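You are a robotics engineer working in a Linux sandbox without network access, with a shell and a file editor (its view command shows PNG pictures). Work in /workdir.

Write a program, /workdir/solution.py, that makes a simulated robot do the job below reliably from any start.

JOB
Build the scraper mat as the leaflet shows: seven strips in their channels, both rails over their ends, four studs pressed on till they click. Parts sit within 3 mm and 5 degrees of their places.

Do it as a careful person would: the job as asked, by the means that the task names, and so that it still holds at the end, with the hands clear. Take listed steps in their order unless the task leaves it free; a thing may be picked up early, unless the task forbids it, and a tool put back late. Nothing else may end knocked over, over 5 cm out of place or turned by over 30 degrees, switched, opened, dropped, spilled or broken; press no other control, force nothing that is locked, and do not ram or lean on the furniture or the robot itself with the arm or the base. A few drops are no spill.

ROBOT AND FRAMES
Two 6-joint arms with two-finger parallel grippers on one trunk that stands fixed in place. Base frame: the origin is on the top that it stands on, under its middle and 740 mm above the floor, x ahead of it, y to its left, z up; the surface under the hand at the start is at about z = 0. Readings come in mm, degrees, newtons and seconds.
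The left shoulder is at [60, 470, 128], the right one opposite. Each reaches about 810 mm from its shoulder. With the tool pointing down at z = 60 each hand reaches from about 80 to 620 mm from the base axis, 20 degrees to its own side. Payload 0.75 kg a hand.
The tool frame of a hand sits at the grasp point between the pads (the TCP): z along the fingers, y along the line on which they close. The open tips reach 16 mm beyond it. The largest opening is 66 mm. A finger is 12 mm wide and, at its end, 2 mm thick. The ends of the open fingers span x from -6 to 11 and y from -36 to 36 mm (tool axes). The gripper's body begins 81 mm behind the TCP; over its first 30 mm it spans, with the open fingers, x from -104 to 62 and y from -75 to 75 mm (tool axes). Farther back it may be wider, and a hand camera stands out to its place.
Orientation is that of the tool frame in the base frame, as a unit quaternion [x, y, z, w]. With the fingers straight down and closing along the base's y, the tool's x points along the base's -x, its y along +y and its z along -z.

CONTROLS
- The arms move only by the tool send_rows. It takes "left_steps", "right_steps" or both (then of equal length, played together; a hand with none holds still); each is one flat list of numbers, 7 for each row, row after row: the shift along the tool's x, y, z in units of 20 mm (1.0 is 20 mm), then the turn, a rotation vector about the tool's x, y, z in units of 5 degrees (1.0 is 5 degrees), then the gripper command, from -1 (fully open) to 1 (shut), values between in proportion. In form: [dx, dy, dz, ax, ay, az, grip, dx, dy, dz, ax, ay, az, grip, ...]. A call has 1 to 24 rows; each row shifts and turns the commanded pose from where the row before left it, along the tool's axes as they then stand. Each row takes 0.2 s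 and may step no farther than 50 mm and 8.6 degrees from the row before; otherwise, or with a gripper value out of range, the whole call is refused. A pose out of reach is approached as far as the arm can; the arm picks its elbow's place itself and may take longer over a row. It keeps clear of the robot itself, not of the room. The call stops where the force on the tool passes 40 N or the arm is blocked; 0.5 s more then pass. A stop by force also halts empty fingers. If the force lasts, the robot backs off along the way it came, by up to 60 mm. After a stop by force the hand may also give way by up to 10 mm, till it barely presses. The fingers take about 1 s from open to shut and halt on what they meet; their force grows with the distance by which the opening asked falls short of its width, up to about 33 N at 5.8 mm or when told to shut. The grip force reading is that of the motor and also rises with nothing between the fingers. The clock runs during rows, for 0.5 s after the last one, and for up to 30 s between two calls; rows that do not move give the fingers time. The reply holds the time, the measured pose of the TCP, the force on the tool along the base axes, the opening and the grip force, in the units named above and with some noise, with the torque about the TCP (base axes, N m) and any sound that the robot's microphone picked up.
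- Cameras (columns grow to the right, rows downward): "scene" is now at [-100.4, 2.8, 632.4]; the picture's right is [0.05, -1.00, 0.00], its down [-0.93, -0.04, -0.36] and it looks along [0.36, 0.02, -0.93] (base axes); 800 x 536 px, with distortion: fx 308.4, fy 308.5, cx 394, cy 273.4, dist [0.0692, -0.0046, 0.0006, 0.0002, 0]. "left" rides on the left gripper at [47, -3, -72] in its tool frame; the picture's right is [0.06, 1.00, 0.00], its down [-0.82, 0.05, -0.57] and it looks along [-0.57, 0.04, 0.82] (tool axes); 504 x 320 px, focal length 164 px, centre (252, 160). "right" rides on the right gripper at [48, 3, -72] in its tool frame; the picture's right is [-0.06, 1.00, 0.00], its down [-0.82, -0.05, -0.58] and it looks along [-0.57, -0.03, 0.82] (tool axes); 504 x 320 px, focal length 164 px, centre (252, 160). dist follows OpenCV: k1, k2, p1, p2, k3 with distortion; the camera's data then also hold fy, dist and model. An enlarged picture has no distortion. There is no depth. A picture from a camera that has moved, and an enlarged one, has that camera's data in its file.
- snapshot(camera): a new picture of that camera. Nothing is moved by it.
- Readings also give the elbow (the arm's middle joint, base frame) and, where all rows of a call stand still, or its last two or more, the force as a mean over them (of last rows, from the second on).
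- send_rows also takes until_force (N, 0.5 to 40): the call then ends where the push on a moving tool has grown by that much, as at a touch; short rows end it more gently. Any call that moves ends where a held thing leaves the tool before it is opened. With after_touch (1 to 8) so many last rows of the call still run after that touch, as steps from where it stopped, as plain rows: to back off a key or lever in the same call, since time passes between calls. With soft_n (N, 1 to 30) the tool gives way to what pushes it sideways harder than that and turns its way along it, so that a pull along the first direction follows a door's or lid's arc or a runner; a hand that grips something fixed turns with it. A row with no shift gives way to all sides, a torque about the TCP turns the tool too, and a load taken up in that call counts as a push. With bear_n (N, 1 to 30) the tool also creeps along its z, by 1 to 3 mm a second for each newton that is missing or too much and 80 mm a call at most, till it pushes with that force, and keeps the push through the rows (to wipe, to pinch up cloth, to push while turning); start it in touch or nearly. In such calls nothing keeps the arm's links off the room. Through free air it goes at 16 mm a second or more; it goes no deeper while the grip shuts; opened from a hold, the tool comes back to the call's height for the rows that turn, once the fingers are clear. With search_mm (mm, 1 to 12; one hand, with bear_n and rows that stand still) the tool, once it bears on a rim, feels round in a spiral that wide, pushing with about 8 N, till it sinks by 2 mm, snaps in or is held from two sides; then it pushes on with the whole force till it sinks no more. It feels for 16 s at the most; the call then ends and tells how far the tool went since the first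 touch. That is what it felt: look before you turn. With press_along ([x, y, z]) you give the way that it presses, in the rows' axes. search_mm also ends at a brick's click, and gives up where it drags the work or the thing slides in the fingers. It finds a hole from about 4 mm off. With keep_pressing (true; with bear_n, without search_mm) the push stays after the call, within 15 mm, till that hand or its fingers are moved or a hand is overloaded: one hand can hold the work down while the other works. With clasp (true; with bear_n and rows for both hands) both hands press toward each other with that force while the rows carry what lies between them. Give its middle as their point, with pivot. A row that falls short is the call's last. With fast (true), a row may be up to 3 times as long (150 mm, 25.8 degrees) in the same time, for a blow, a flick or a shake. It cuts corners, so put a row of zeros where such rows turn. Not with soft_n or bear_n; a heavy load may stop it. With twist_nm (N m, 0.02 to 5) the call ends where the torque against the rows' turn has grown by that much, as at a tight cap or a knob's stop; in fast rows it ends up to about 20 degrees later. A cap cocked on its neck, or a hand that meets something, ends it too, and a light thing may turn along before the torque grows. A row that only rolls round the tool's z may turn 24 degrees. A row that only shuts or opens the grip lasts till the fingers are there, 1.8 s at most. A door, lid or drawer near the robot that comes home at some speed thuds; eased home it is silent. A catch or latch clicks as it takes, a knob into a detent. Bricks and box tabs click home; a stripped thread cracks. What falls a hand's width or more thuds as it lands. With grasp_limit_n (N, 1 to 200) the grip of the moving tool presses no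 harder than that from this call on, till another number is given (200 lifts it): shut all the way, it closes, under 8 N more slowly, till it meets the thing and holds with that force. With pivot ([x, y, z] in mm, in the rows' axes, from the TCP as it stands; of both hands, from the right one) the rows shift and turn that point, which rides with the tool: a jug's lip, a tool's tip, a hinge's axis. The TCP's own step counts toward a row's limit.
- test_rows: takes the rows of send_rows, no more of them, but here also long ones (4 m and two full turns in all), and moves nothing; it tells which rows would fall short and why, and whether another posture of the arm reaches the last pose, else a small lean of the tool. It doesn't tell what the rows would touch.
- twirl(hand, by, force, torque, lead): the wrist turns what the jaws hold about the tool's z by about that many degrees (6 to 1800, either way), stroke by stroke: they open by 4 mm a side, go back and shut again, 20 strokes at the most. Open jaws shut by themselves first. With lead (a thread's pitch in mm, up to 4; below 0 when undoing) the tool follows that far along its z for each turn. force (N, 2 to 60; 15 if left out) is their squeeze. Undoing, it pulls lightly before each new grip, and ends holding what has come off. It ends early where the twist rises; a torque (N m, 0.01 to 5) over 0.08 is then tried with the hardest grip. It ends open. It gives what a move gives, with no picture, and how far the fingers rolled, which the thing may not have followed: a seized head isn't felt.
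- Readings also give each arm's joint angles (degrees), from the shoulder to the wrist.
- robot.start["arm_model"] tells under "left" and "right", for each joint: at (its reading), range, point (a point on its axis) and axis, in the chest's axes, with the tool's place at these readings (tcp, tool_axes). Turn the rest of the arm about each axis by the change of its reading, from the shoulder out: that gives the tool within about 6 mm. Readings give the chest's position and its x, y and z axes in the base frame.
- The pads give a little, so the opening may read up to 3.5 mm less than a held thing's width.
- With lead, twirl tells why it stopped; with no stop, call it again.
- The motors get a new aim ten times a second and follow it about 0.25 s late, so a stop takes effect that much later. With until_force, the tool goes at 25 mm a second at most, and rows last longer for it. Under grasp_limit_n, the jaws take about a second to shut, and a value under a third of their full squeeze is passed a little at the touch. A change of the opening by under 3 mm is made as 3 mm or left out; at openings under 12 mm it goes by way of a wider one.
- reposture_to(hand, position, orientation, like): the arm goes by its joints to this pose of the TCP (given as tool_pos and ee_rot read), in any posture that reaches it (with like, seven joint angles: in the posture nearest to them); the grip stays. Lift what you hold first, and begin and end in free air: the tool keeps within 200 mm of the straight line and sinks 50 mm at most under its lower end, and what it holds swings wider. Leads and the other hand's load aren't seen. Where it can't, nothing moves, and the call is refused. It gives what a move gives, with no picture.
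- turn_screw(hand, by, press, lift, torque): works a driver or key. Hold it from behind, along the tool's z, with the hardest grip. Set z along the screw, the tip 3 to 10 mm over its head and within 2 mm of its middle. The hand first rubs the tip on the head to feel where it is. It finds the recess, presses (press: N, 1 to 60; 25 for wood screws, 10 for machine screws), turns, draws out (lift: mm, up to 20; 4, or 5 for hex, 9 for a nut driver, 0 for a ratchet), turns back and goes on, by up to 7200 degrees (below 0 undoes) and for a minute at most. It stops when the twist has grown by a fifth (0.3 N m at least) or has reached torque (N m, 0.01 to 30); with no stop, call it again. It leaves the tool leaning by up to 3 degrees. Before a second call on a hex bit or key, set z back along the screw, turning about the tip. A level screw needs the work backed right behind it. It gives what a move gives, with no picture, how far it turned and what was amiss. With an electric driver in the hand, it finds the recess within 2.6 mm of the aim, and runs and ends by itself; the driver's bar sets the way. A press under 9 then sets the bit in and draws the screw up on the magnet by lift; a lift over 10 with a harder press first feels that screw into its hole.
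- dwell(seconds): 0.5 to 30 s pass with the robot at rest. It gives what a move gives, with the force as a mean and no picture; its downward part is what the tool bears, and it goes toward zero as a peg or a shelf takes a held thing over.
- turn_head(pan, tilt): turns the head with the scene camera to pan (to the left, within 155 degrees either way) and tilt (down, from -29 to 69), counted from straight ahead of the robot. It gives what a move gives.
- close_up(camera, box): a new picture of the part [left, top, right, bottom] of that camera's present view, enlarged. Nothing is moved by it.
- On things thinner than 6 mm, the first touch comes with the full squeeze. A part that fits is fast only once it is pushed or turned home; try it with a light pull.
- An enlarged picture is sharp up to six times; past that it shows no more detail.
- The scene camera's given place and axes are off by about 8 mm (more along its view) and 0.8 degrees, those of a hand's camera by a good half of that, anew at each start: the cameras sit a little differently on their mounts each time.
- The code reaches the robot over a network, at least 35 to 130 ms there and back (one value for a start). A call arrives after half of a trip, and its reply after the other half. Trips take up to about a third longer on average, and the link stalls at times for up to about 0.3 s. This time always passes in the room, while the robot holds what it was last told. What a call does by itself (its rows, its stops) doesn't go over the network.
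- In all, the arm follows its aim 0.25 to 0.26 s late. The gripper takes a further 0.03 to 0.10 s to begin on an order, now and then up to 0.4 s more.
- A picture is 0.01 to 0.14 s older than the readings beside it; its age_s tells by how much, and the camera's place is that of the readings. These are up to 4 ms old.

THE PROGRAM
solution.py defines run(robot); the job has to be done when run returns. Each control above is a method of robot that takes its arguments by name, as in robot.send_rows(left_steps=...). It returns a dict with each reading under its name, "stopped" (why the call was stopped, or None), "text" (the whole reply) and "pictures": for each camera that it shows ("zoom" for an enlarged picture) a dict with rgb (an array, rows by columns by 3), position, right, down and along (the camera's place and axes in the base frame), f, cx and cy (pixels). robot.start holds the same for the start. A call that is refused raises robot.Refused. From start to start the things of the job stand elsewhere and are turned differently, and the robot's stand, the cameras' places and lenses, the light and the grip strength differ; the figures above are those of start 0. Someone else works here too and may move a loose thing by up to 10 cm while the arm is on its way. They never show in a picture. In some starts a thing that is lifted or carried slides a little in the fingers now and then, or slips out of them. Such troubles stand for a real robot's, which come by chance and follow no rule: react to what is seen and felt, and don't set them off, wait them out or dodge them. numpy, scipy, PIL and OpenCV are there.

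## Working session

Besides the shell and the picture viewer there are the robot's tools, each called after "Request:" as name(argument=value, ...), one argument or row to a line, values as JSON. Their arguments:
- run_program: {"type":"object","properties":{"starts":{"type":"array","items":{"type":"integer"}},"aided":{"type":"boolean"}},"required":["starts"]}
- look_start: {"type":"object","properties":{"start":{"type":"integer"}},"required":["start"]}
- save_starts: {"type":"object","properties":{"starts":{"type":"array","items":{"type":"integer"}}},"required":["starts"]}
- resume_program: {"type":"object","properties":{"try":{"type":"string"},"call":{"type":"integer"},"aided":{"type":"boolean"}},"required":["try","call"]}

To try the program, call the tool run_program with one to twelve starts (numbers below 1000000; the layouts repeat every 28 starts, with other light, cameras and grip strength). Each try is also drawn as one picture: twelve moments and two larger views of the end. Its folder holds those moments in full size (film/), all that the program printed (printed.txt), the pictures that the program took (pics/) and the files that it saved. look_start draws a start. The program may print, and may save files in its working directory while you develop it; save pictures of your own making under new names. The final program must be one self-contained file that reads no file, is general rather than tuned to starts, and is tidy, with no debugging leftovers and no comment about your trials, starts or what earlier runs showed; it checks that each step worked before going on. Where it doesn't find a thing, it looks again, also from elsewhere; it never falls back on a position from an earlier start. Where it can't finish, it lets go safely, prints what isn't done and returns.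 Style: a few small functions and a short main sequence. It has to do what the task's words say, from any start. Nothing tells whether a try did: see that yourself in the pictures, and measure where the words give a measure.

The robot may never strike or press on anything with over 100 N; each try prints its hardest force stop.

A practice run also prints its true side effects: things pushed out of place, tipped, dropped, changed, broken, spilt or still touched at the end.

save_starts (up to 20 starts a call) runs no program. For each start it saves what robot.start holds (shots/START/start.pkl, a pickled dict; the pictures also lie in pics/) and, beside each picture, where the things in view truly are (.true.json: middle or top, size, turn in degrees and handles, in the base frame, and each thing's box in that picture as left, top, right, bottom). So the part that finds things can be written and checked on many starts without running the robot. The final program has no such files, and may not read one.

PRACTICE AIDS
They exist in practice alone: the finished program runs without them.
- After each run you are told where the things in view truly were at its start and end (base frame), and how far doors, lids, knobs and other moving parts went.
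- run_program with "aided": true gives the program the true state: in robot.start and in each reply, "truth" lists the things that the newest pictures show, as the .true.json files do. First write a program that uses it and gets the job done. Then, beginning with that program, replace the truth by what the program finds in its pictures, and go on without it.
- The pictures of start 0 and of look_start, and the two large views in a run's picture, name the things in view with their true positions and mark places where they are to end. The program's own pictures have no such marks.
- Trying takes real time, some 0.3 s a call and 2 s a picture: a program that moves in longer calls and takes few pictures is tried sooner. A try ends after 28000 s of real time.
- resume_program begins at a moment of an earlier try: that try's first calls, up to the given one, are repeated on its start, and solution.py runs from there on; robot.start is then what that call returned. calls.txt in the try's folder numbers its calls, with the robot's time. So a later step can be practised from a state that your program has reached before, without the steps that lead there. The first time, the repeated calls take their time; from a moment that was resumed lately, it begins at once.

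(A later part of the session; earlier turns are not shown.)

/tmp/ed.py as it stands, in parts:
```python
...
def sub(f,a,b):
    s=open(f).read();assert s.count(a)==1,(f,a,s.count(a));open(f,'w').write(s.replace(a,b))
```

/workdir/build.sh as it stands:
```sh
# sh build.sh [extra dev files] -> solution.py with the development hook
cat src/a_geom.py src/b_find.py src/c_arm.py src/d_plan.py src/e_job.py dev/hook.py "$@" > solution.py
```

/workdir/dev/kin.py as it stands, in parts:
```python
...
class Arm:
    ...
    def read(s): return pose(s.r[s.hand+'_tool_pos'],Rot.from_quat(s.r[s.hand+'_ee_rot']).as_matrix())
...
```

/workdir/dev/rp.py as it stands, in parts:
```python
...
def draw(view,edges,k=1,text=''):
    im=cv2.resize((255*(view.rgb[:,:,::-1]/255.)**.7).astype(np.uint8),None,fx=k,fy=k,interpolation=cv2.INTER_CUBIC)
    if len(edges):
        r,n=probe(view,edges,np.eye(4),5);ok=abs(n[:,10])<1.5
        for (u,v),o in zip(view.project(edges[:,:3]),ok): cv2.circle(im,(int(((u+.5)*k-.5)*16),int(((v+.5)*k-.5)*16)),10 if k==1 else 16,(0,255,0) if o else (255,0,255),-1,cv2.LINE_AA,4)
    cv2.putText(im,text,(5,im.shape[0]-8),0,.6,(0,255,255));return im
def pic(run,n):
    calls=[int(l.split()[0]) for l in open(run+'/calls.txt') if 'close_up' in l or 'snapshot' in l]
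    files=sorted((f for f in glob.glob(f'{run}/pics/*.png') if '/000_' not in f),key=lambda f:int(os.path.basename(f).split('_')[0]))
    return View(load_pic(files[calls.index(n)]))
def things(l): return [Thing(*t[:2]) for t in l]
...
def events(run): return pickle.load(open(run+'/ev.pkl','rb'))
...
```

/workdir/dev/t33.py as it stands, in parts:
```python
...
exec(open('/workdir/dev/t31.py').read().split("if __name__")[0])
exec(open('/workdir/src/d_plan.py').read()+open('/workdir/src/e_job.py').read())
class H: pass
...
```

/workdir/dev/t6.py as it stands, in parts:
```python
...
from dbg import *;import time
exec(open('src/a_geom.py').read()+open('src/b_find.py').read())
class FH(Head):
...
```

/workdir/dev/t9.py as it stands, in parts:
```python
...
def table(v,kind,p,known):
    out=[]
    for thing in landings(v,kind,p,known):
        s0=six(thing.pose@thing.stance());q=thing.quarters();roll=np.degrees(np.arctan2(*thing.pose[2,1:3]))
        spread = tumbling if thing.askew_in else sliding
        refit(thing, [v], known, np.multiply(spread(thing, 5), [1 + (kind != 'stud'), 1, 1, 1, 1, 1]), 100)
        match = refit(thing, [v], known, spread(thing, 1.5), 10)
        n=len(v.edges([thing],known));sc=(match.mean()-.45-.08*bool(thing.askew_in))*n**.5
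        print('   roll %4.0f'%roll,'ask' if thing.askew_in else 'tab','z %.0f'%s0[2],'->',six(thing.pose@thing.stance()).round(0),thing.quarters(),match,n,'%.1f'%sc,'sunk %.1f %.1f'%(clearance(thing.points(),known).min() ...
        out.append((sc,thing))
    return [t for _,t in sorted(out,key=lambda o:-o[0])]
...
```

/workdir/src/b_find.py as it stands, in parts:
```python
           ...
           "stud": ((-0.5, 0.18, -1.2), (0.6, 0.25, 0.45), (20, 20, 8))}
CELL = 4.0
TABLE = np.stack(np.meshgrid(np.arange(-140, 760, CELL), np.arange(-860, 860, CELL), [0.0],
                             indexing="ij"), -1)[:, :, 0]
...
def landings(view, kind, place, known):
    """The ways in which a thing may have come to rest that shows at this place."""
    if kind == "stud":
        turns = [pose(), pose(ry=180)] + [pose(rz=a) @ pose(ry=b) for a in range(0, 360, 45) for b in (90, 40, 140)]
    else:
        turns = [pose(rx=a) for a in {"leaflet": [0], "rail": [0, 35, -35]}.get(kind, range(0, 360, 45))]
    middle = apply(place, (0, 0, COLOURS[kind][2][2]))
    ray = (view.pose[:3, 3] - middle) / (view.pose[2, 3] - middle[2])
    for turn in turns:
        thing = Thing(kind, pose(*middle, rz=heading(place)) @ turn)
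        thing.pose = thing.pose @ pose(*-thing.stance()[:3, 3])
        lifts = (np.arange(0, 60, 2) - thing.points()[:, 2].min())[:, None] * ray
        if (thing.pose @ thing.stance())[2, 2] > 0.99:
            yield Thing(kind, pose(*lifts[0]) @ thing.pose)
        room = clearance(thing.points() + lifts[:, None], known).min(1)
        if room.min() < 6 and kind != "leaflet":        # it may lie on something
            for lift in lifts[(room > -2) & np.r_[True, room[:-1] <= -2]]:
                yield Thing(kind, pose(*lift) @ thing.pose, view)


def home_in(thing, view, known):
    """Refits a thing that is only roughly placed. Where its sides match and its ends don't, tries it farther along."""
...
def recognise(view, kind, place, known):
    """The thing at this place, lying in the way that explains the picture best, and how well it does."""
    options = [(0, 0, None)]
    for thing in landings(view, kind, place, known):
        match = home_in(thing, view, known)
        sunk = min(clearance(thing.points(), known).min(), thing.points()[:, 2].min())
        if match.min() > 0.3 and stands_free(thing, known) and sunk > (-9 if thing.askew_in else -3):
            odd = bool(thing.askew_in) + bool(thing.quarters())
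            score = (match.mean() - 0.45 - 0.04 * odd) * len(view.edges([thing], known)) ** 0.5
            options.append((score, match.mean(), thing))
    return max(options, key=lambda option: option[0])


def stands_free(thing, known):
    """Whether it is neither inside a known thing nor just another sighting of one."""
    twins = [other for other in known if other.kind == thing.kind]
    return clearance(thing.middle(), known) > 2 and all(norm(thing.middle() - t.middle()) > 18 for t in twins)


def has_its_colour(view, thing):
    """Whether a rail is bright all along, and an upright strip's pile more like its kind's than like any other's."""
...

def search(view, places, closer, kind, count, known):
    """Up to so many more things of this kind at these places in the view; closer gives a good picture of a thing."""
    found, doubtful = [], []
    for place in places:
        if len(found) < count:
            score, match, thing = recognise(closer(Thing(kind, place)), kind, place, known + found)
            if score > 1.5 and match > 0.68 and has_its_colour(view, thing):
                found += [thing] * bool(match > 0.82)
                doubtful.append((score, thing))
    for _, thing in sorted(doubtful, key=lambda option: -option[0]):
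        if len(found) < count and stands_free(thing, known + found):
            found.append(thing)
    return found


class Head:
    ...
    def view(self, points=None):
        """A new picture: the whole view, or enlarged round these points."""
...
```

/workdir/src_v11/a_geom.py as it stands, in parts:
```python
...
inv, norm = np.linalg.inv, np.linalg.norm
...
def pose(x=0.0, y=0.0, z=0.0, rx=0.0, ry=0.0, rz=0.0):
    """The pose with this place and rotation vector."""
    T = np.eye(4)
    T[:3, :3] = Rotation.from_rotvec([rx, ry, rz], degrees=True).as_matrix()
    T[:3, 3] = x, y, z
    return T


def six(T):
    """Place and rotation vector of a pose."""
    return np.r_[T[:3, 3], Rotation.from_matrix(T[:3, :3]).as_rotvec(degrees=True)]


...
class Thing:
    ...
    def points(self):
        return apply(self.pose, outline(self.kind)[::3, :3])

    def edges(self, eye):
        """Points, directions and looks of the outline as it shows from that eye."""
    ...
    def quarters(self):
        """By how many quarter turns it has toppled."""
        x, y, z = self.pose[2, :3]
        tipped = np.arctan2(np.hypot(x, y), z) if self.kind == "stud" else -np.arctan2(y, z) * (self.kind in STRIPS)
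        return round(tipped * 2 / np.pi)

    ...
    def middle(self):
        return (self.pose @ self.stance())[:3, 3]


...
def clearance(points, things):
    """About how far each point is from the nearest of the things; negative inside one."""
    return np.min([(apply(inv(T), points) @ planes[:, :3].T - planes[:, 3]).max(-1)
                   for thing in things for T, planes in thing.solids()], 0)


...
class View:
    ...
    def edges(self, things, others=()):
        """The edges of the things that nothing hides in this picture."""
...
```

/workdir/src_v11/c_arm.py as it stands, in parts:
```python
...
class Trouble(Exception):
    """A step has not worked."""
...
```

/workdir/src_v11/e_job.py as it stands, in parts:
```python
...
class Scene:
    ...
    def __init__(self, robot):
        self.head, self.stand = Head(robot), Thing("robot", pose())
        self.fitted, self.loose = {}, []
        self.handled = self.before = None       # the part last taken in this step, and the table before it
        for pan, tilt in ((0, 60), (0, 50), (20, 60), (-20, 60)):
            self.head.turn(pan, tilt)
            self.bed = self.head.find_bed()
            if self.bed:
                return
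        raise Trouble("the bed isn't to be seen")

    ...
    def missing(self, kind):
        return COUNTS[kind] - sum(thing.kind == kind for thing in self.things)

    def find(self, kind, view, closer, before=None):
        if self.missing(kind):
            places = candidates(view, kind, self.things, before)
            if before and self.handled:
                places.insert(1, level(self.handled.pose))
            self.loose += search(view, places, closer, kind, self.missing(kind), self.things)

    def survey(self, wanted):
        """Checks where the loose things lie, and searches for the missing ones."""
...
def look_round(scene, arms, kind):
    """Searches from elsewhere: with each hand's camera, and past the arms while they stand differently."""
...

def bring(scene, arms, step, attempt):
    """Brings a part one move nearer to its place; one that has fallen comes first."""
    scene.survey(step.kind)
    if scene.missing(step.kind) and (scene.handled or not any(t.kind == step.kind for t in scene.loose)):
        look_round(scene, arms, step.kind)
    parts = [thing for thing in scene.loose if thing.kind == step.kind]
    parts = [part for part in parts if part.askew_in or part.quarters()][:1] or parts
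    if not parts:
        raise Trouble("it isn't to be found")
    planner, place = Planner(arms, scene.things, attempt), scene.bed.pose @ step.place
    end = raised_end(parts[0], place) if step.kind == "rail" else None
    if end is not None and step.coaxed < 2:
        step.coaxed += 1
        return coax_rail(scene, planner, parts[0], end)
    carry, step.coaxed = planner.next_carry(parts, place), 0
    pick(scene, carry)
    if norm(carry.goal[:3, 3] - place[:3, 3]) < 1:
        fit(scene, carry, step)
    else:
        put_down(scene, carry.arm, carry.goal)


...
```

View /tmp/m.png

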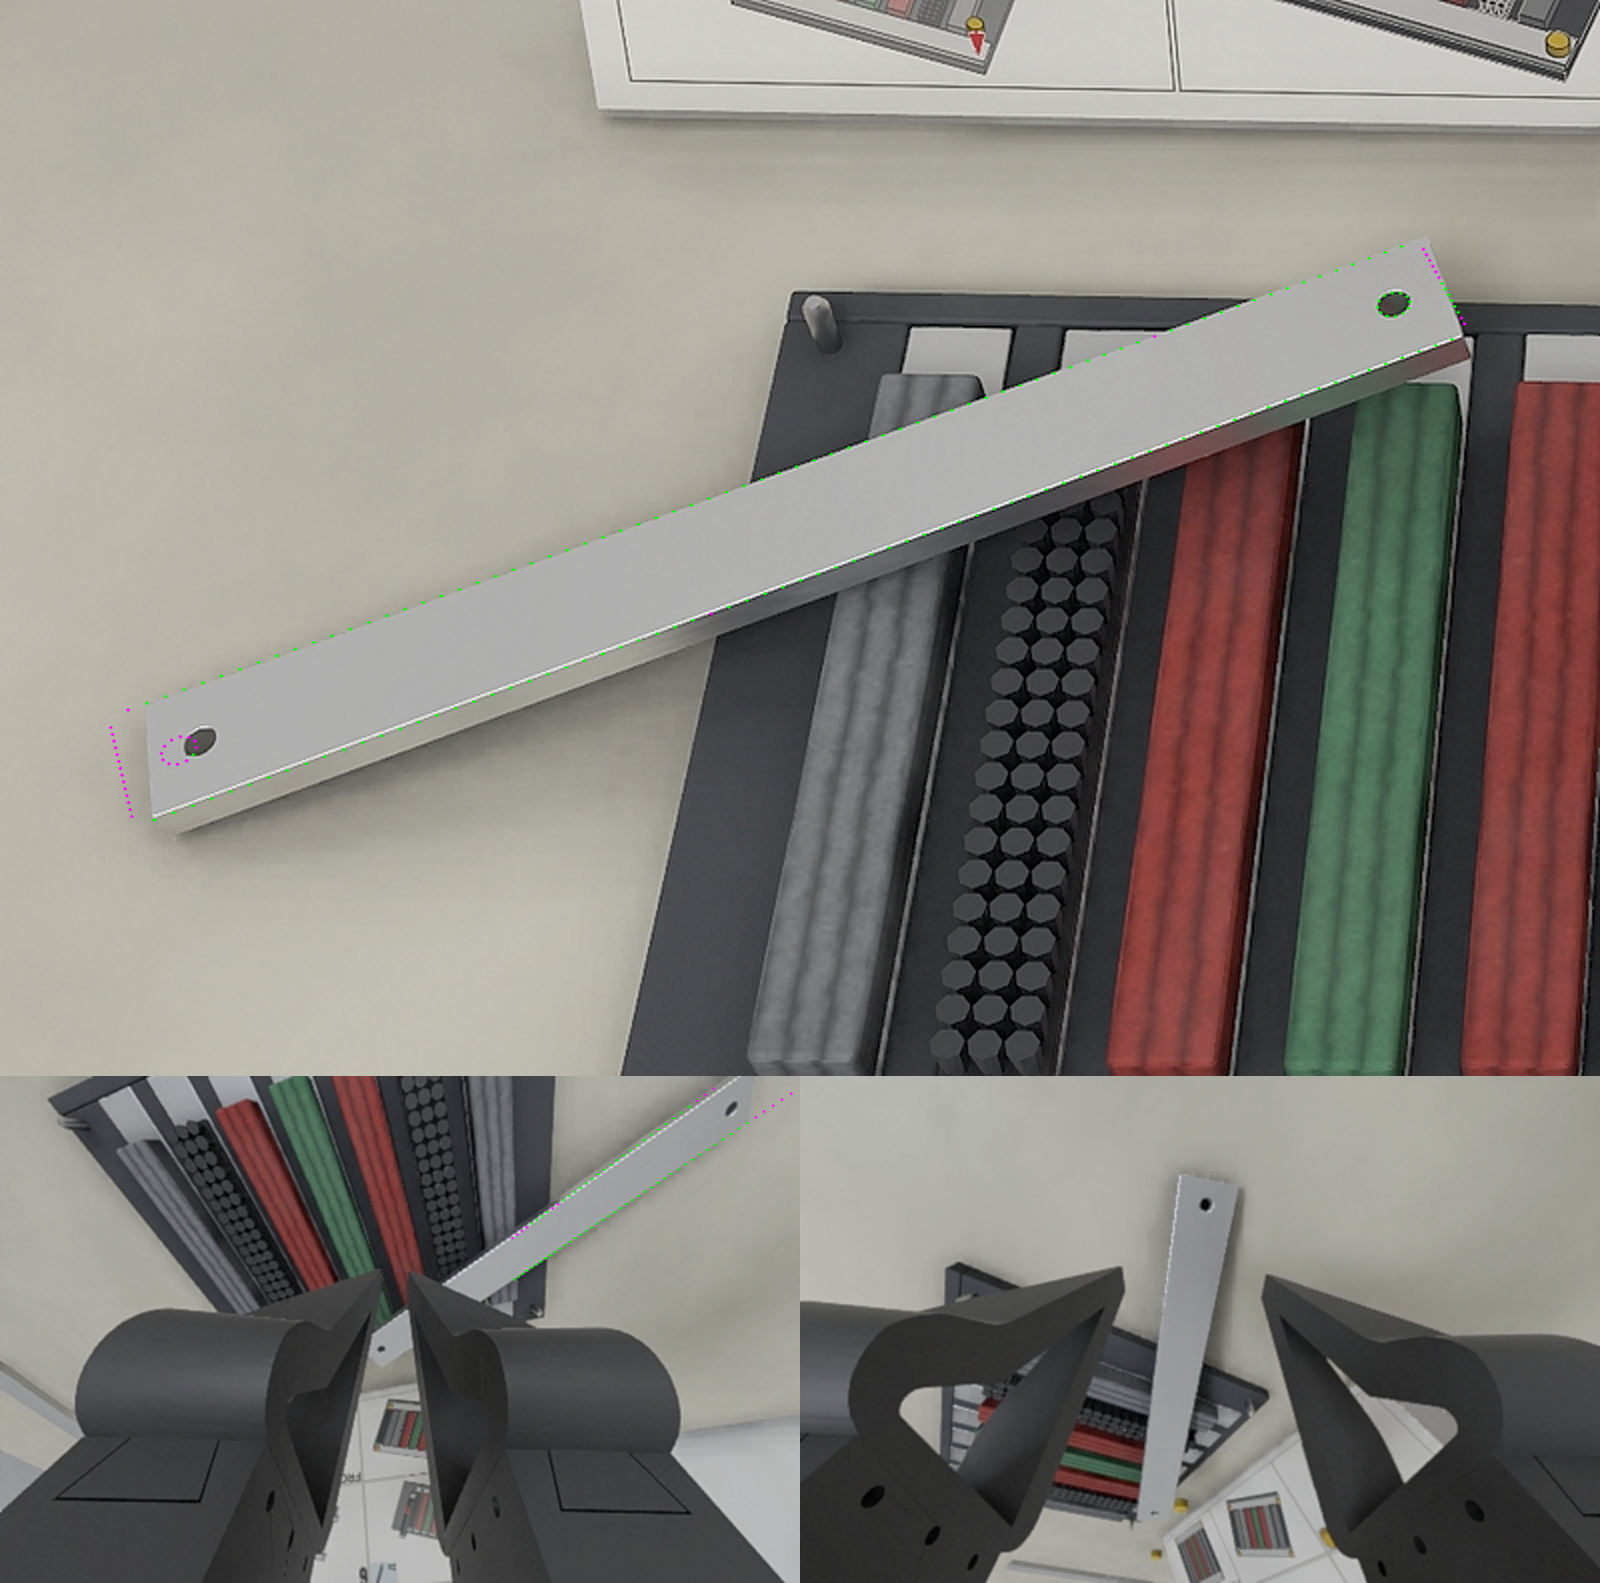

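```bash
cd /workdir; cat > /tmp/e.py <<'E'
exec(open('/tmp/ed.py').read())
sub('src/b_find.py','''        turns = [pose(rx=a) for a in {"leaflet": [0], "rail": [0, 35, -35]}.get(kind, range(0, 360, 45))]
''','''        rolls = {"leaflet": [0], "rail": [0, 35, -35]}.get(kind, range(0, 360, 45))
        turns = [pose(ry=b) @ pose(rx=a) for a in rolls for b in ((0,) if a % 90 else (0, 8, -8))]
''')
sub('src/b_find.py','''[2, 2] > 0.99:''','''[2, 2] > 0.999:''')
sub('src/b_find.py','''        if match.min() > 0.3 and stands_free(thing, known) and sunk > (-9 if thing.askew_in else -3):
            odd = bool(thing.askew_in) + bool(thing.quarters())
            score = (match.mean() - 0.45 - 0.04 * odd) * len(view.edges([thing], known)) ** 0.5
            options.append((score, match.mean(), thing))
''','''        edges = view.edges([thing], known)
        an_end_shows = (abs(edges[:, 3:6] @ thing.pose[:3, 0]) < 0.7).sum() > 6
        if match.min() > 0.3 and an_end_shows and stands_free(thing, known) and sunk > (-9 if thing.askew_in else -3):
            odd = bool(thing.askew_in) + bool(thing.quarters())
            options.append(((match.mean() - 0.45 - 0.04 * odd) * len(edges) ** 0.5, match.mean(), thing))
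''')
E
python3 /tmp/e.py
cat > dev/t34.py <<'E'
# offline: re-run recorded recognitions with the current source; print those whose verdict changes
exec(open('/workdir/dev/rp.py').read())
import time
def verdict(sc,m): return 'sure' if sc>1.5 and m>.82 else 'doubt' if sc>1.5 and m>.68 else 'no'
mode=sys.argv[1]
for run in sys.argv[2:]:
    lines=[l for l in open(run+'/log.txt') if '  recognise ' in l];evs=[e for e in events(run) if e['what']=='recognise'];n=0;t0=time.time();seen=set()
    for l,ev in zip(lines,evs):
        sc,m=map(float,l.split('->')[1].split()[:2])
        if mode=='odd' and not(('askew' in l or 'q0' not in l) and m>.58 or (m>.58 and m<.9)): continue
        key=(ev['kind'],*(six(ev['place'])[:2]/12).round(),bool(ev['view'][2]))
        if key in seen: continue
        seen.add(key);c,p,s=ev['view'];v=pic(run,c);v.pose=p;v.solids=s
        s2,m2,t=recognise(v,ev['kind'],ev['place'],things(ev['others']));n+=1
        d=norm((ev['found']-t.pose)[:3,3]) if t and ev['found'] is not None else -1
        if verdict(sc,m)!=verdict(s2,m2) or (verdict(sc,m)!='no' and d>3):
            print(run[5:],ev['call'],ev['kind'],'hand'*bool(s),f'{verdict(sc,m)} {sc} {m} -> {verdict(s2,m2)} {s2:.1f} {m2:.2f} d {d:.0f}',six(ev['found']).round() if ev['found'] is not None else '',six(t.pose).round() if t else '',flush=True)
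    print('#',run,n,round(time.time()-t0),flush=True)
E
(timeout 570 python3 dev/t34.py odd runs/031_* runs/030_* > /tmp/o1.txt 2>&1 & timeout 570 python3 dev/t34.py odd runs/029_* runs/028_* runs/026_* > /tmp/o2.txt 2>&1; wait); cat /tmp/o1.txt /tmp/o2.txt | grep -v '^#' | sed 's/  */ /g' | cut -c1-170; cat /tmp/o1.txt /tmp/o2.txt | grep '^#' | awk '{n+=$3;t+=$4;k++} END{print k,n,t}'
```

```text
031_start459 398 rail no 2.5 0.67 -> sure 6.8 0.97 d 7 [385. 237. 23. -4. 0. -65.] [390. 239. 18. -6. -4. -69.]
031_start459 418 rail hand sure 3.0 0.83 -> no 0.0 0.00 d -1 [342. 349. 9. 1. -0. -64.] 
031_start459 447 rail hand no 2.0 0.64 -> sure 6.6 0.98 d 4 [385. 232. 25. -2. -4. -68.] [385. 236. 23. -5. -7. -70.]
031_start459 447 rail hand no 1.9 0.64 -> sure 5.9 0.93 d 5 [387. 230. 25. 18. -13. -64.] [388. 233. 21. -3. -6. -69.]
031_start459 476 rail hand no 2.1 0.65 -> doubt 3.2 0.75 d 18 [384. 232. 27. -3. -3. -68.] [375. 228. 42. -6. 8. -65.]
031_start459 505 rail hand doubt 2.8 0.79 -> no 0.0 0.00 d -1 [340. 364. 0. 0. 0. -64.] 
031_start459 679 rail hand doubt 2.6 0.76 -> sure 5.8 0.92 d 48 [382. 276. -0. 0. 0. -64.] [387. 233. 21. -3. -6. -69.]
031_start459 737 rail hand sure 3.9 0.9 -> no 0.0 0.00 d -1 [345. 320. 23. -5. 2. -67.] 
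031_start459 943 rail hand doubt 2.6 0.72 -> sure 5.7 0.99 d 7 [384. 241. 35. 19. -21. -69.] [382. 240. 29. -7. -7. -72.]
031_start466 26 brush doubt 4.6 0.82 -> sure 4.6 0.82 d 0 [354. 484. 0. 0. -0. -12.] [354. 484. 0. 0. -0. -12.]
031_start60606 30 rail sure 6.3 1.0 -> sure 6.3 1.00 d 5 [253. 543. 18. -2. 0. -3.] [255. 540. 21. -2. 3. -1.]
030_start47110 30 rail sure 6.3 1.0 -> sure 6.3 1.00 d 13 [257. 566. 14. -2. -0. -4.] [255. 557. 23. -2. 3. -2.]
030_start58222 67 green hand doubt 3.2 0.74 -> doubt 3.1 0.76 d 16 [140. -22. 12. -81. -47. 47.] [129. -21. 0. 0. -0. 60.]
030_start60606 30 rail sure 6.3 1.0 -> sure 6.3 1.00 d 4 [253. 542. 18. -2. 0. -3.] [254. 540. 21. -2. 3. -1.]
030_start77031 202 brush hand sure 4.6 0.85 -> doubt 2.6 0.73 d 16 [213. 221. 12. -90. 1. -1.] [216. 231. -0. 0. 0. -1.]
030_start77031 216 brush sure 4.6 0.93 -> sure 5.2 0.99 d 5 [256. 161. 22. -83. 2. -0.] [256. 160. 27. -84. -2. -6.]
030_start7754 38 green hand doubt 3.4 0.76 -> doubt 2.9 0.75 d 16 [ 401. -321. 12. -90. 1. -1.] [ 405. -311. 0. -0. 0. -2.]
029_start405 38 green hand doubt 3.2 0.74 -> doubt 2.9 0.74 d 16 [ 255. -257. 12. -90. 2. -2.] [ 260. -247. -0. 0. 0. -2.]
029_start410 44 green hand doubt 3.7 0.82 -> doubt 2.9 0.74 d 17 [ 179. -204. 12. 90. -0. -0.] [ 184. -214. 0. -0. 0. -1.]
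028_start383 38 green hand doubt 3.2 0.75 -> doubt 3.0 0.75 d 16 [ 300. -547. 12. -88. 23. -23.] [ 309. -540. -0. 0. 0. -29.]
028_start389 38 green hand doubt 3.4 0.77 -> doubt 3.1 0.78 d 16 [ 358. -334. 12. -90. 2. -2.] [ 362. -324. -0. 0. 0. -3.]
026_start346 38 green hand doubt 3.0 0.75 -> doubt 2.9 0.74 d 17 [ 307. -217. 12. 90. -2. -2.] [ 311. -227. -0. 0. 0. -3.]
026_start350 144 rail sure 4.5 0.86 -> sure 4.5 0.86 d 19 [247. 567. 5. -1. 0. -3.] [241. 554. 18. -2. 3. -1.]
026_start362 38 green hand doubt 3.2 0.78 -> doubt 3.1 0.76 d 17 [ 381. -307. 12. 90. -2. -2.] [ 385. -318. 0. -0. 0. -3.]
60 166 78
```

```bash
cd /workdir; sed -i 's/< 0.7).sum() > 6/< 0.7).sum() > 2/' src/b_find.py; cat > /tmp/a.py <<'E'
exec(open('/workdir/dev/rp.py').read())
ims=[]
for run,call in (('runs/030_start47110',30),('runs/026_start350',144),('runs/031_start60606',30)):
    ev=[e for e in events(run) if e['what']=='recognise' and e['call']==call][0]
    c,p,s=ev['view'];v=pic(run,c);v.pose=p;v.solids=s;known=things(ev['others'])
    for i,thing in enumerate(landings(v,'rail',ev['place'],known)):
        s0=six(thing.pose);m=home_in(thing,v,known)
        sunk = min(clearance(thing.points(), known).min(), thing.points()[:, 2].min());e=v.edges([thing],known)
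        print(call,s0.round(0),'->',six(thing.pose).round(1),m.round(2),'sunk %.1f'%sunk,stands_free(thing,known),len(e),bool(thing.askew_in))
        if i==0: ims.append(draw(v,e,1))
cv2.imwrite('/tmp/m.png',np.hstack(ims[:2]))
E
python3 /tmp/a.py; grep -E 'PICK left rail|refit rail' runs/030_start47110/log.txt | awk -F'[][]' '$2>270' | head -8 | cut -c1-140
```

```text
30 [270. 583.   0.   0.   0.  -3.] -> [268.6 578.5  -0.   -0.    0.   -4. ] [1. 1.] sunk -0.0 False 156 False
30 [270. 583.   0.   0.   0.  -3.] -> [271.5 581.   -3.    0.3   0.3  -3.6] [1. 1.] sunk -3.9 False 78 True
30 [265. 575.   8.   0.   0.  -3.] -> [265.4 574.    4.9  -0.8   0.4  -3.7] [1. 1.] sunk -4.0 False 155 True
30 [254. 558.  27.   0.   8.  -3.] -> [254.7 557.   23.5  -2.4   2.5  -1.6] [1. 1.] sunk 7.1 True 155 True
30 [237. 529.  59.   0.   8.  -3.] -> [230.5 528.3  55.3  -5.1   2.8  -1.3] [0.91 1.  ] sunk -15.4 True 149 True
30 [247. 544.  43.  -0.  -8.  -3.] -> [235.5 544.   38.5  -4.   -1.5  -5.7] [0.87 0.99] sunk 7.3 True 146 True
30 [263. 574.  13.  35.  -1.  -3.] -> [260.6 575.7  15.2  31.1  -0.   -3.4] [0.34 0.48] sunk -0.8 False 155 True
30 [253. 557.  31.  35.  -1.  -3.] -> [246.8 560.   32.9  29.7   0.2  -3.3] [0.29 0.48] sunk 5.1 True 151 True
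30 [260. 565.  17. -35.   1.  -3.] -> [257.  565.7  14.2  -1.9  -0.   -4.1] [1. 1.] sunk -0.7 True 153 True
144 [294. 575.   0.   0.   0.  -3.] -> [280.9 569.3  -0.   -0.    0.   -3.5] [0.37 0.85] sunk -0.0 True 163 False
144 [294. 575.   0.   0.   0.  -3.] -> [285.4 573.4  -4.7   0.1   0.5  -3. ] [0.37 0.85] sunk -5.9 True 165 True
144 [281. 556.  21.   0.   8.  -3.] -> [241.5 554.2  18.2  -1.9   2.6  -1. ] [0.78 0.95] sunk 1.4 True 147 True
144 [282. 556.  21.  -0.  -8.  -3.] -> [237.5 558.6  13.8  -1.7  -1.8  -5.3] [0.77 0.95] sunk -9.7 True 144 True
144 [269. 536.  43.  -0.  -8.  -3.] -> [229.8 537.3  36.5  -3.7  -2.1  -5.7] [0.4  0.89] sunk -1.3 True 144 True
144 [289. 569.   9.  35.  -1.  -3.] -> [292.5 569.4  10.2  29.8  -0.5  -3.2] [0.25 0.47] sunk 1.3 True 178 True
144 [289. 565.   9. -35.   1.  -3.] -> [247.5 566.7   4.8  -1.    0.2  -3.4] [0.78 0.95] sunk -6.2 True 147 True
30 [270. 563.   0.   0.   0.  -3.] -> [266.4 558.5  -0.   -0.    0.   -3.7] [1. 1.] sunk -3.0 False 156 False
30 [258. 544.  22.   0.   0.  -3.] -> [252.7 542.5  18.4  -1.9   0.3  -3.5] [1. 1.] sunk -3.0 True 152 True
30 [255. 541.  25.   0.   8.  -3.] -> [254.5 539.7  21.4  -2.1   2.5  -1.4] [1. 1.] sunk 4.0 True 155 True
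30 [253. 538.  31.  35.  -1.  -3.] -> [245.3 541.6  32.5  31.6   0.2  -3.1] [0.29 0.48] sunk 3.8 True 150 True
30 [255. 537.  27. -35.   1.  -3.] -> [247.7 538.   23.7  -2.7   0.   -3.8] [1. 1.] sunk 0.8 True 151 True
30 [253. 534.  31. -35.   1.  -3.] -> [244.7 534.6  27.7  -3.    0.1  -3.8] [0.95 0.99] sunk -0.4 True 150 True
[277]   refit rail match 0.42 0.81 moved [ 0.65  5.59 -0.   -0.    0.   -0.05] at [453.3 101.8  12.    0.   -0.   89.2]
[278]   refit rail match 1.00 1.00 moved [-0.35 -0.56 -0.    0.    0.    0.01] at [268.1 578.   -0.   -0.    0.   -4. ]
[278]   refit rail match 1.00 1.00 moved [-0.68  0.2  -0.   -0.    0.    0.01] at [ 358.9 -347.2   -0.     0.     0.     9. ]
[278] PICK left rail [268.5 578.5   4.   -0.    0.   -4. ] q0  cost 3.3 hold [ 0.   0.  -0.5  0.   0.   0. ] goal [458.9 101.1  12.    0.   
[280]   refit rail match 1.00 1.00 moved [-0.08  0.01  0.    0.   -0.   -0.  ] at [268.4 578.5  -0.   -0.    0.   -4. ]
[282]   refit rail match 0.98 0.99 moved [-0.13  0.01  0.   -0.   -0.   -0.04] at [268.3 578.6  -0.   -0.    0.   -4. ]
[335]   refit rail match 0.96 0.99 moved [-0.27 -0.46 -0.   -0.    0.   -0.13] at [459.4 100.8  12.    0.   -0.   89.1]
[336]   refit rail match 0.38 0.70 moved [ 1.22  4.3  -0.   -0.    0.   -0.01] at [238.6 105.3  12.    0.   -0.   89.2]
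```

View /tmp/m.png

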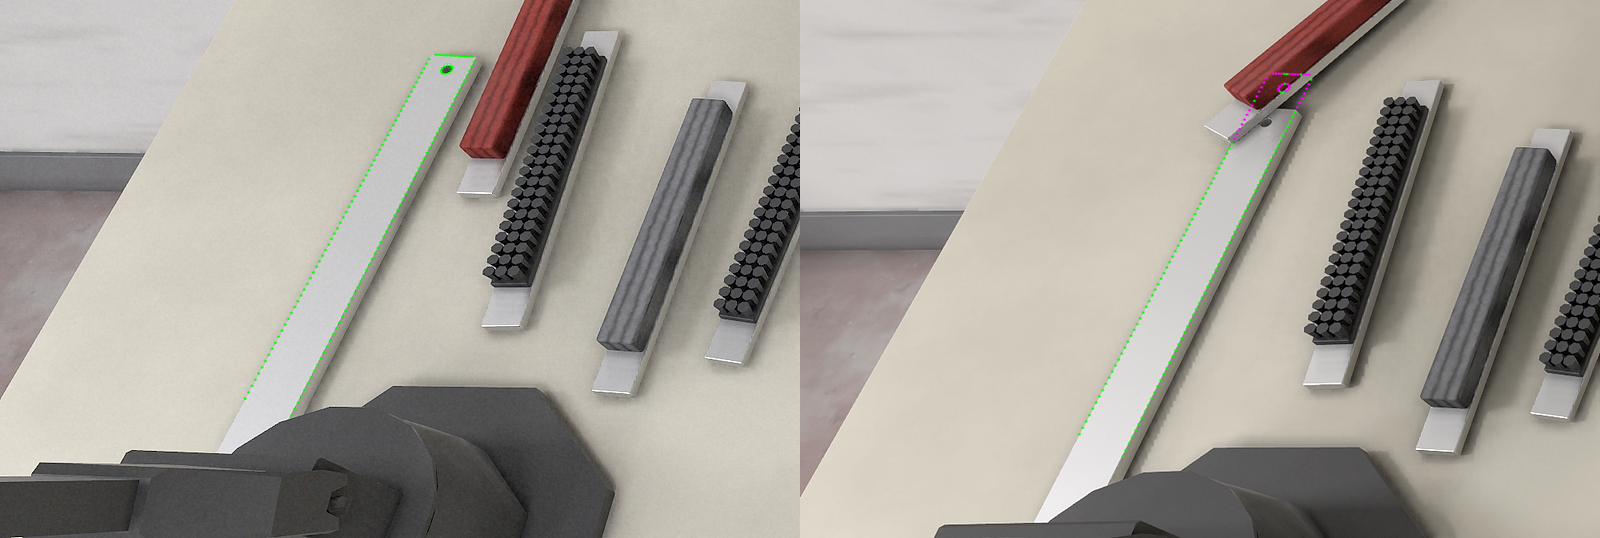

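```bash
cd /workdir; cat > /tmp/e.py <<'E'
exec(open('/tmp/ed.py').read())
sub('src/b_find.py','''def stands_free(thing, known):
    """Whether it is neither inside a known thing nor just another sighting of one."""
    twins = [other for other in known if other.kind == thing.kind]
    return clearance(thing.middle(), known) > 2 and all(norm(thing.middle() - t.middle()) > 18 for t in twins)
''','''def stands_free(view, thing, known):
    """Whether it is neither inside a known thing nor just another sighting of one."""
    ray = thing.middle() - view.pose[:3, 3]
    ways = [thing.middle() - other.middle() for other in known if other.kind == thing.kind]
    seen_twice = any(norm(way) < 18 or norm(np.cross(way, ray)) < 10 * norm(ray) for way in ways)
    return clearance(thing.middle(), known) > 2 and not seen_twice
''')
sub('src/b_find.py','''        if match.min() > 0.3 and an_end_shows and stands_free(thing, known) and sunk > (-9 if thing.askew_in else -3):
''','''        possible = stands_free(view, thing, known) and sunk > (-9 if thing.askew_in else -3)
        if possible and an_end_shows and match.min() > 0.3:
''')
sub('src/b_find.py','''def search(view, places, closer, kind, count, known):
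''','''def search(view, places, closer, kind, count, known, enough):
''')
sub('src/b_find.py','''match > 0.68 and has_its_colour(view, thing):
                found += [thing] * bool(match > 0.82)
''','''match > enough and has_its_colour(view, thing):
                found += [thing] * bool(match > SURE)
''')
sub('src/b_find.py','''stands_free(thing, known + found)''','''stands_free(view, thing, known + found)''')
sub('src/b_find.py','''CELL = 4.0
''','''SURE, FAIR, POOR = 0.82, 0.68, 0.58     # how much of a thing's outline a sighting bears out
CELL = 4.0
''')
sub('src/e_job.py','''        self.fitted, self.loose = {}, []
''','''        self.fitted, self.loose, self.enough = {}, [], FAIR
''')
sub('src/e_job.py','''self.missing(kind), self.things)''','''self.missing(kind), self.things, self.enough)''')
sub('src/e_job.py','''def bring(scene, arms, step, attempt):
    """Brings a part one move nearer to its place; one that has fallen comes first."""
    scene.survey(step.kind)
    if scene.missing(step.kind) and (scene.handled or not any(t.kind == step.kind for t in scene.loose)):
        look_round(scene, arms, step.kind)
    parts = [thing for thing in scene.loose if thing.kind == step.kind]
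    parts = [part for part in parts if part.askew_in or part.quarters()][:1] or parts
    if not parts:
        raise Trouble("it isn't to be found")
    planner''','''def parts_to_take(scene, arms, kind, attempt):
    """The loose parts of this kind. One that has fallen comes first, and is searched for long before the others."""
    scene.enough = FAIR if attempt < 5 else (SURE, POOR)[attempt % 2]       # a sighting may mislead, or be faint
    scene.survey(kind)
    if scene.missing(kind) and (scene.handled or not any(thing.kind == kind for thing in scene.loose)):
        look_round(scene, arms, kind)
    parts = [thing for thing in scene.loose if thing.kind == kind]
    fallen = [part for part in parts if part.askew_in or part.quarters()]
    if not parts or (scene.handled and scene.missing(kind) and not fallen and attempt < 8):
        raise Trouble("it isn't to be found")
    return fallen[:1] or parts


def bring(scene, arms, step, attempt):
    """Brings a part one move nearer to its place."""
    parts = parts_to_take(scene, arms, step.kind, attempt)
    planner''')
E
python3 /tmp/e.py; grep -n 'search(\|stands_free(' src/*.py dev/t6.py dev/hook.py | cut -c1-170; awk 'length>120' src/*.py
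(timeout 570 python3 dev/t34.py all runs/031_* runs/030_* > /tmp/o1.txt 2>&1 & timeout 570 python3 dev/t34.py all runs/029_* runs/028_*  > /tmp/o2.txt 2>&1; wait); cat /tmp/o1.txt /tmp/o2.txt | grep -v '^#' | grep -v start459 | sed 's/  */ /g' | cut -c1-170; cat /tmp/o1.txt /tmp/o2.txt | grep '^#' | awk '{n+=$3;t+=$4;k++} END{print k,n,t}'
```

```text
src/b_find.py:140:        possible = stands_free(view, thing, known) and sunk > (-9 if thing.askew_in else -3)
src/b_find.py:147:def stands_free(view, thing, known):
src/b_find.py:166:def search(view, places, closer, kind, count, known, enough):
src/b_find.py:176:        if len(found) < count and stands_free(view, thing, known + found):
src/e_job.py:108:            self.loose += search(view, places, closer, kind, self.missing(kind), self.things, self.enough)
dev/t6.py:14:    for k,n in dict(leaflet=1,green=1,red=2,brush=2,grey=2,rail=2,stud=4).items(): things+=search(whole,candidates(whole,k,things),h.close_up,k,n,things)
031_start466 26 brush doubt 4.6 0.82 -> sure 4.6 0.82 d 0 [354. 484. 0. 0. -0. -12.] [354. 484. 0. 0. -0. -12.]
031_start60606 30 rail sure 6.3 1.0 -> no 0.0 0.00 d -1 [253. 543. 18. -2. 0. -3.] 
030_start47110 30 rail sure 6.3 1.0 -> sure 5.3 0.93 d 39 [257. 566. 14. -2. -0. -4.] [235. 544. 38. -4. -2. -6.]
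030_start60606 30 rail sure 6.3 1.0 -> no 0.0 0.00 d -1 [253. 542. 18. -2. 0. -3.] 
030_start77031 216 brush sure 4.6 0.93 -> sure 5.2 0.99 d 5 [256. 161. 22. -83. 2. -0.] [256. 160. 27. -84. -2. -6.]
030_start90210 637 rail no 1.2 0.57 -> doubt 3.2 0.72 d 15 [213. 66. 7. -2. -1. -90.] [209. 67. 21. -1. -13. -92.]
48 1026 420
```

```bash
cd /workdir; cat > /tmp/e.py <<'E'
exec(open('/tmp/ed.py').read())
sub('src/b_find.py','''        if len(found) < count:
            score''','''        if len(found) < count and all(clearance(place[:3, 3], [thing]) > 2 for thing in found):
            score''')
sub('dev/t6.py','k,n,things)','k,n,things,FAIR)')
E
python3 /tmp/e.py; cat dev/t6.py | head -30; timeout 500 python3 dev/t6.py 2>&1 | tail -22 | cut -c1-200
```

```text
import sys;sys.path[:0]=['/workdir/dev','/workdir/src']
from dbg import *;import time
exec(open('src/a_geom.py').read()+open('src/b_find.py').read())
class FH(Head):
    def view(s,points=None):
        vs=[View(z) for z in D['zooms']+[D['scene']]]
        for v in vs: v.pose=v.given@s.error
        return vs[-1] if points is None else next((v for v in vs if v.shows(points).all()),vs[-1])
for f in sorted(glob.glob('runs/009_*/data.pkl')+glob.glob('runs/010_*/data.pkl'))[int(sys.argv[1])::int(sys.argv[2])]:
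    s=int(f.split('start')[1].split('/')[0]);D=pickle.load(open(f,'rb'));LOG=[]
    tl=truth_list(s)
    if s==12: tl[-1]=('bed',345,100,0)
    t0=time.time();h=FH(None);bed=h.find_bed();things=[bed,Thing("robot",pose())];whole=h.view()
    for k,n in dict(leaflet=1,green=1,red=2,brush=2,grey=2,rail=2,stud=4).items(): things+=search(whole,candidates(whole,k,things),h.close_up,k,n,things,FAIR)
    b=[t for t in tl if t[0]=='bed'][0];W=pose(b[1],b[2])@inv(bed.pose);errs=[]
    for k,x,y,a in tl:
        e=[np.r_[(W@t.pose)[:2,3]-[x,y],(heading(W@t.pose)-a+90)%180-90 if k!='stud' else 0] for t in things if t.kind==k]
        errs.append(min(e,key=norm) if e else np.full(3,99))
    lf=[six(W@t.pose)[[0,1,2,5]] for t in things if t.kind=='leaflet']
    print(s,len(things),'max',abs(np.array(errs)).max(0),'leaf',lf,'%.1fs'%(time.time()-t0),[(t.kind,t.quarters(),bool(t.askew_in)) for t in things if t.quarters() or t.askew_in],flush=True)
Traceback (most recent call last):
  File "/workdir/dev/t6.py", line 9, in <module>
    for f in sorted(glob.glob('runs/009_*/data.pkl')+glob.glob('runs/010_*/data.pkl'))[int(sys.argv[1])::int(sys.argv[2])]:
                                                                                           ~~~~~~~~^^^
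IndexError: list index out of range
```

```bash
cd /workdir; (timeout 500 python3 dev/t6.py 0 2 > /tmp/o1.txt 2>&1 & timeout 500 python3 dev/t6.py 1 2 > /tmp/o2.txt 2>&1; wait); cat /tmp/o1.txt /tmp/o2.txt | sed 's/leaf.*\])\]//' | cut -c1-140; rm -rf src_v12; cp -r src src_v12; sh build.sh; python3 -c "import ast;ast.parse(open('solution.py').read())"
```

```text
0 16 max [1.54 1.02 0.66]  19.1s []
10 16 max [1.09 1.11 0.46]  16.6s []
2 16 max [1.36 0.51 0.54]  17.6s []
4 16 max [1.22 1.06 0.45]  16.4s []
6 16 max [1.68 1.36 0.47]  16.5s []
8 16 max [1.23 0.73 0.4 ]  16.2s []
12 16 max [1.27 0.84 0.54]  17.6s []
16 16 max [1.24 0.72 0.37]  16.1s []
1 16 max [1.45 1.53 0.36]  17.4s []
11 16 max [1.24 0.69 0.46]  16.1s []
3 16 max [1.12 0.9  0.54]  17.1s []
5 16 max [1.07 0.97 0.48]  16.6s []
7 16 max [1.25 1.16 0.56]  17.2s []
9 16 max [1.29 1.25 0.51]  15.8s []
14 16 max [1.24 0.74 0.56]  18.5s []
23 16 max [1.32 1.05 0.47]  16.7s []
```

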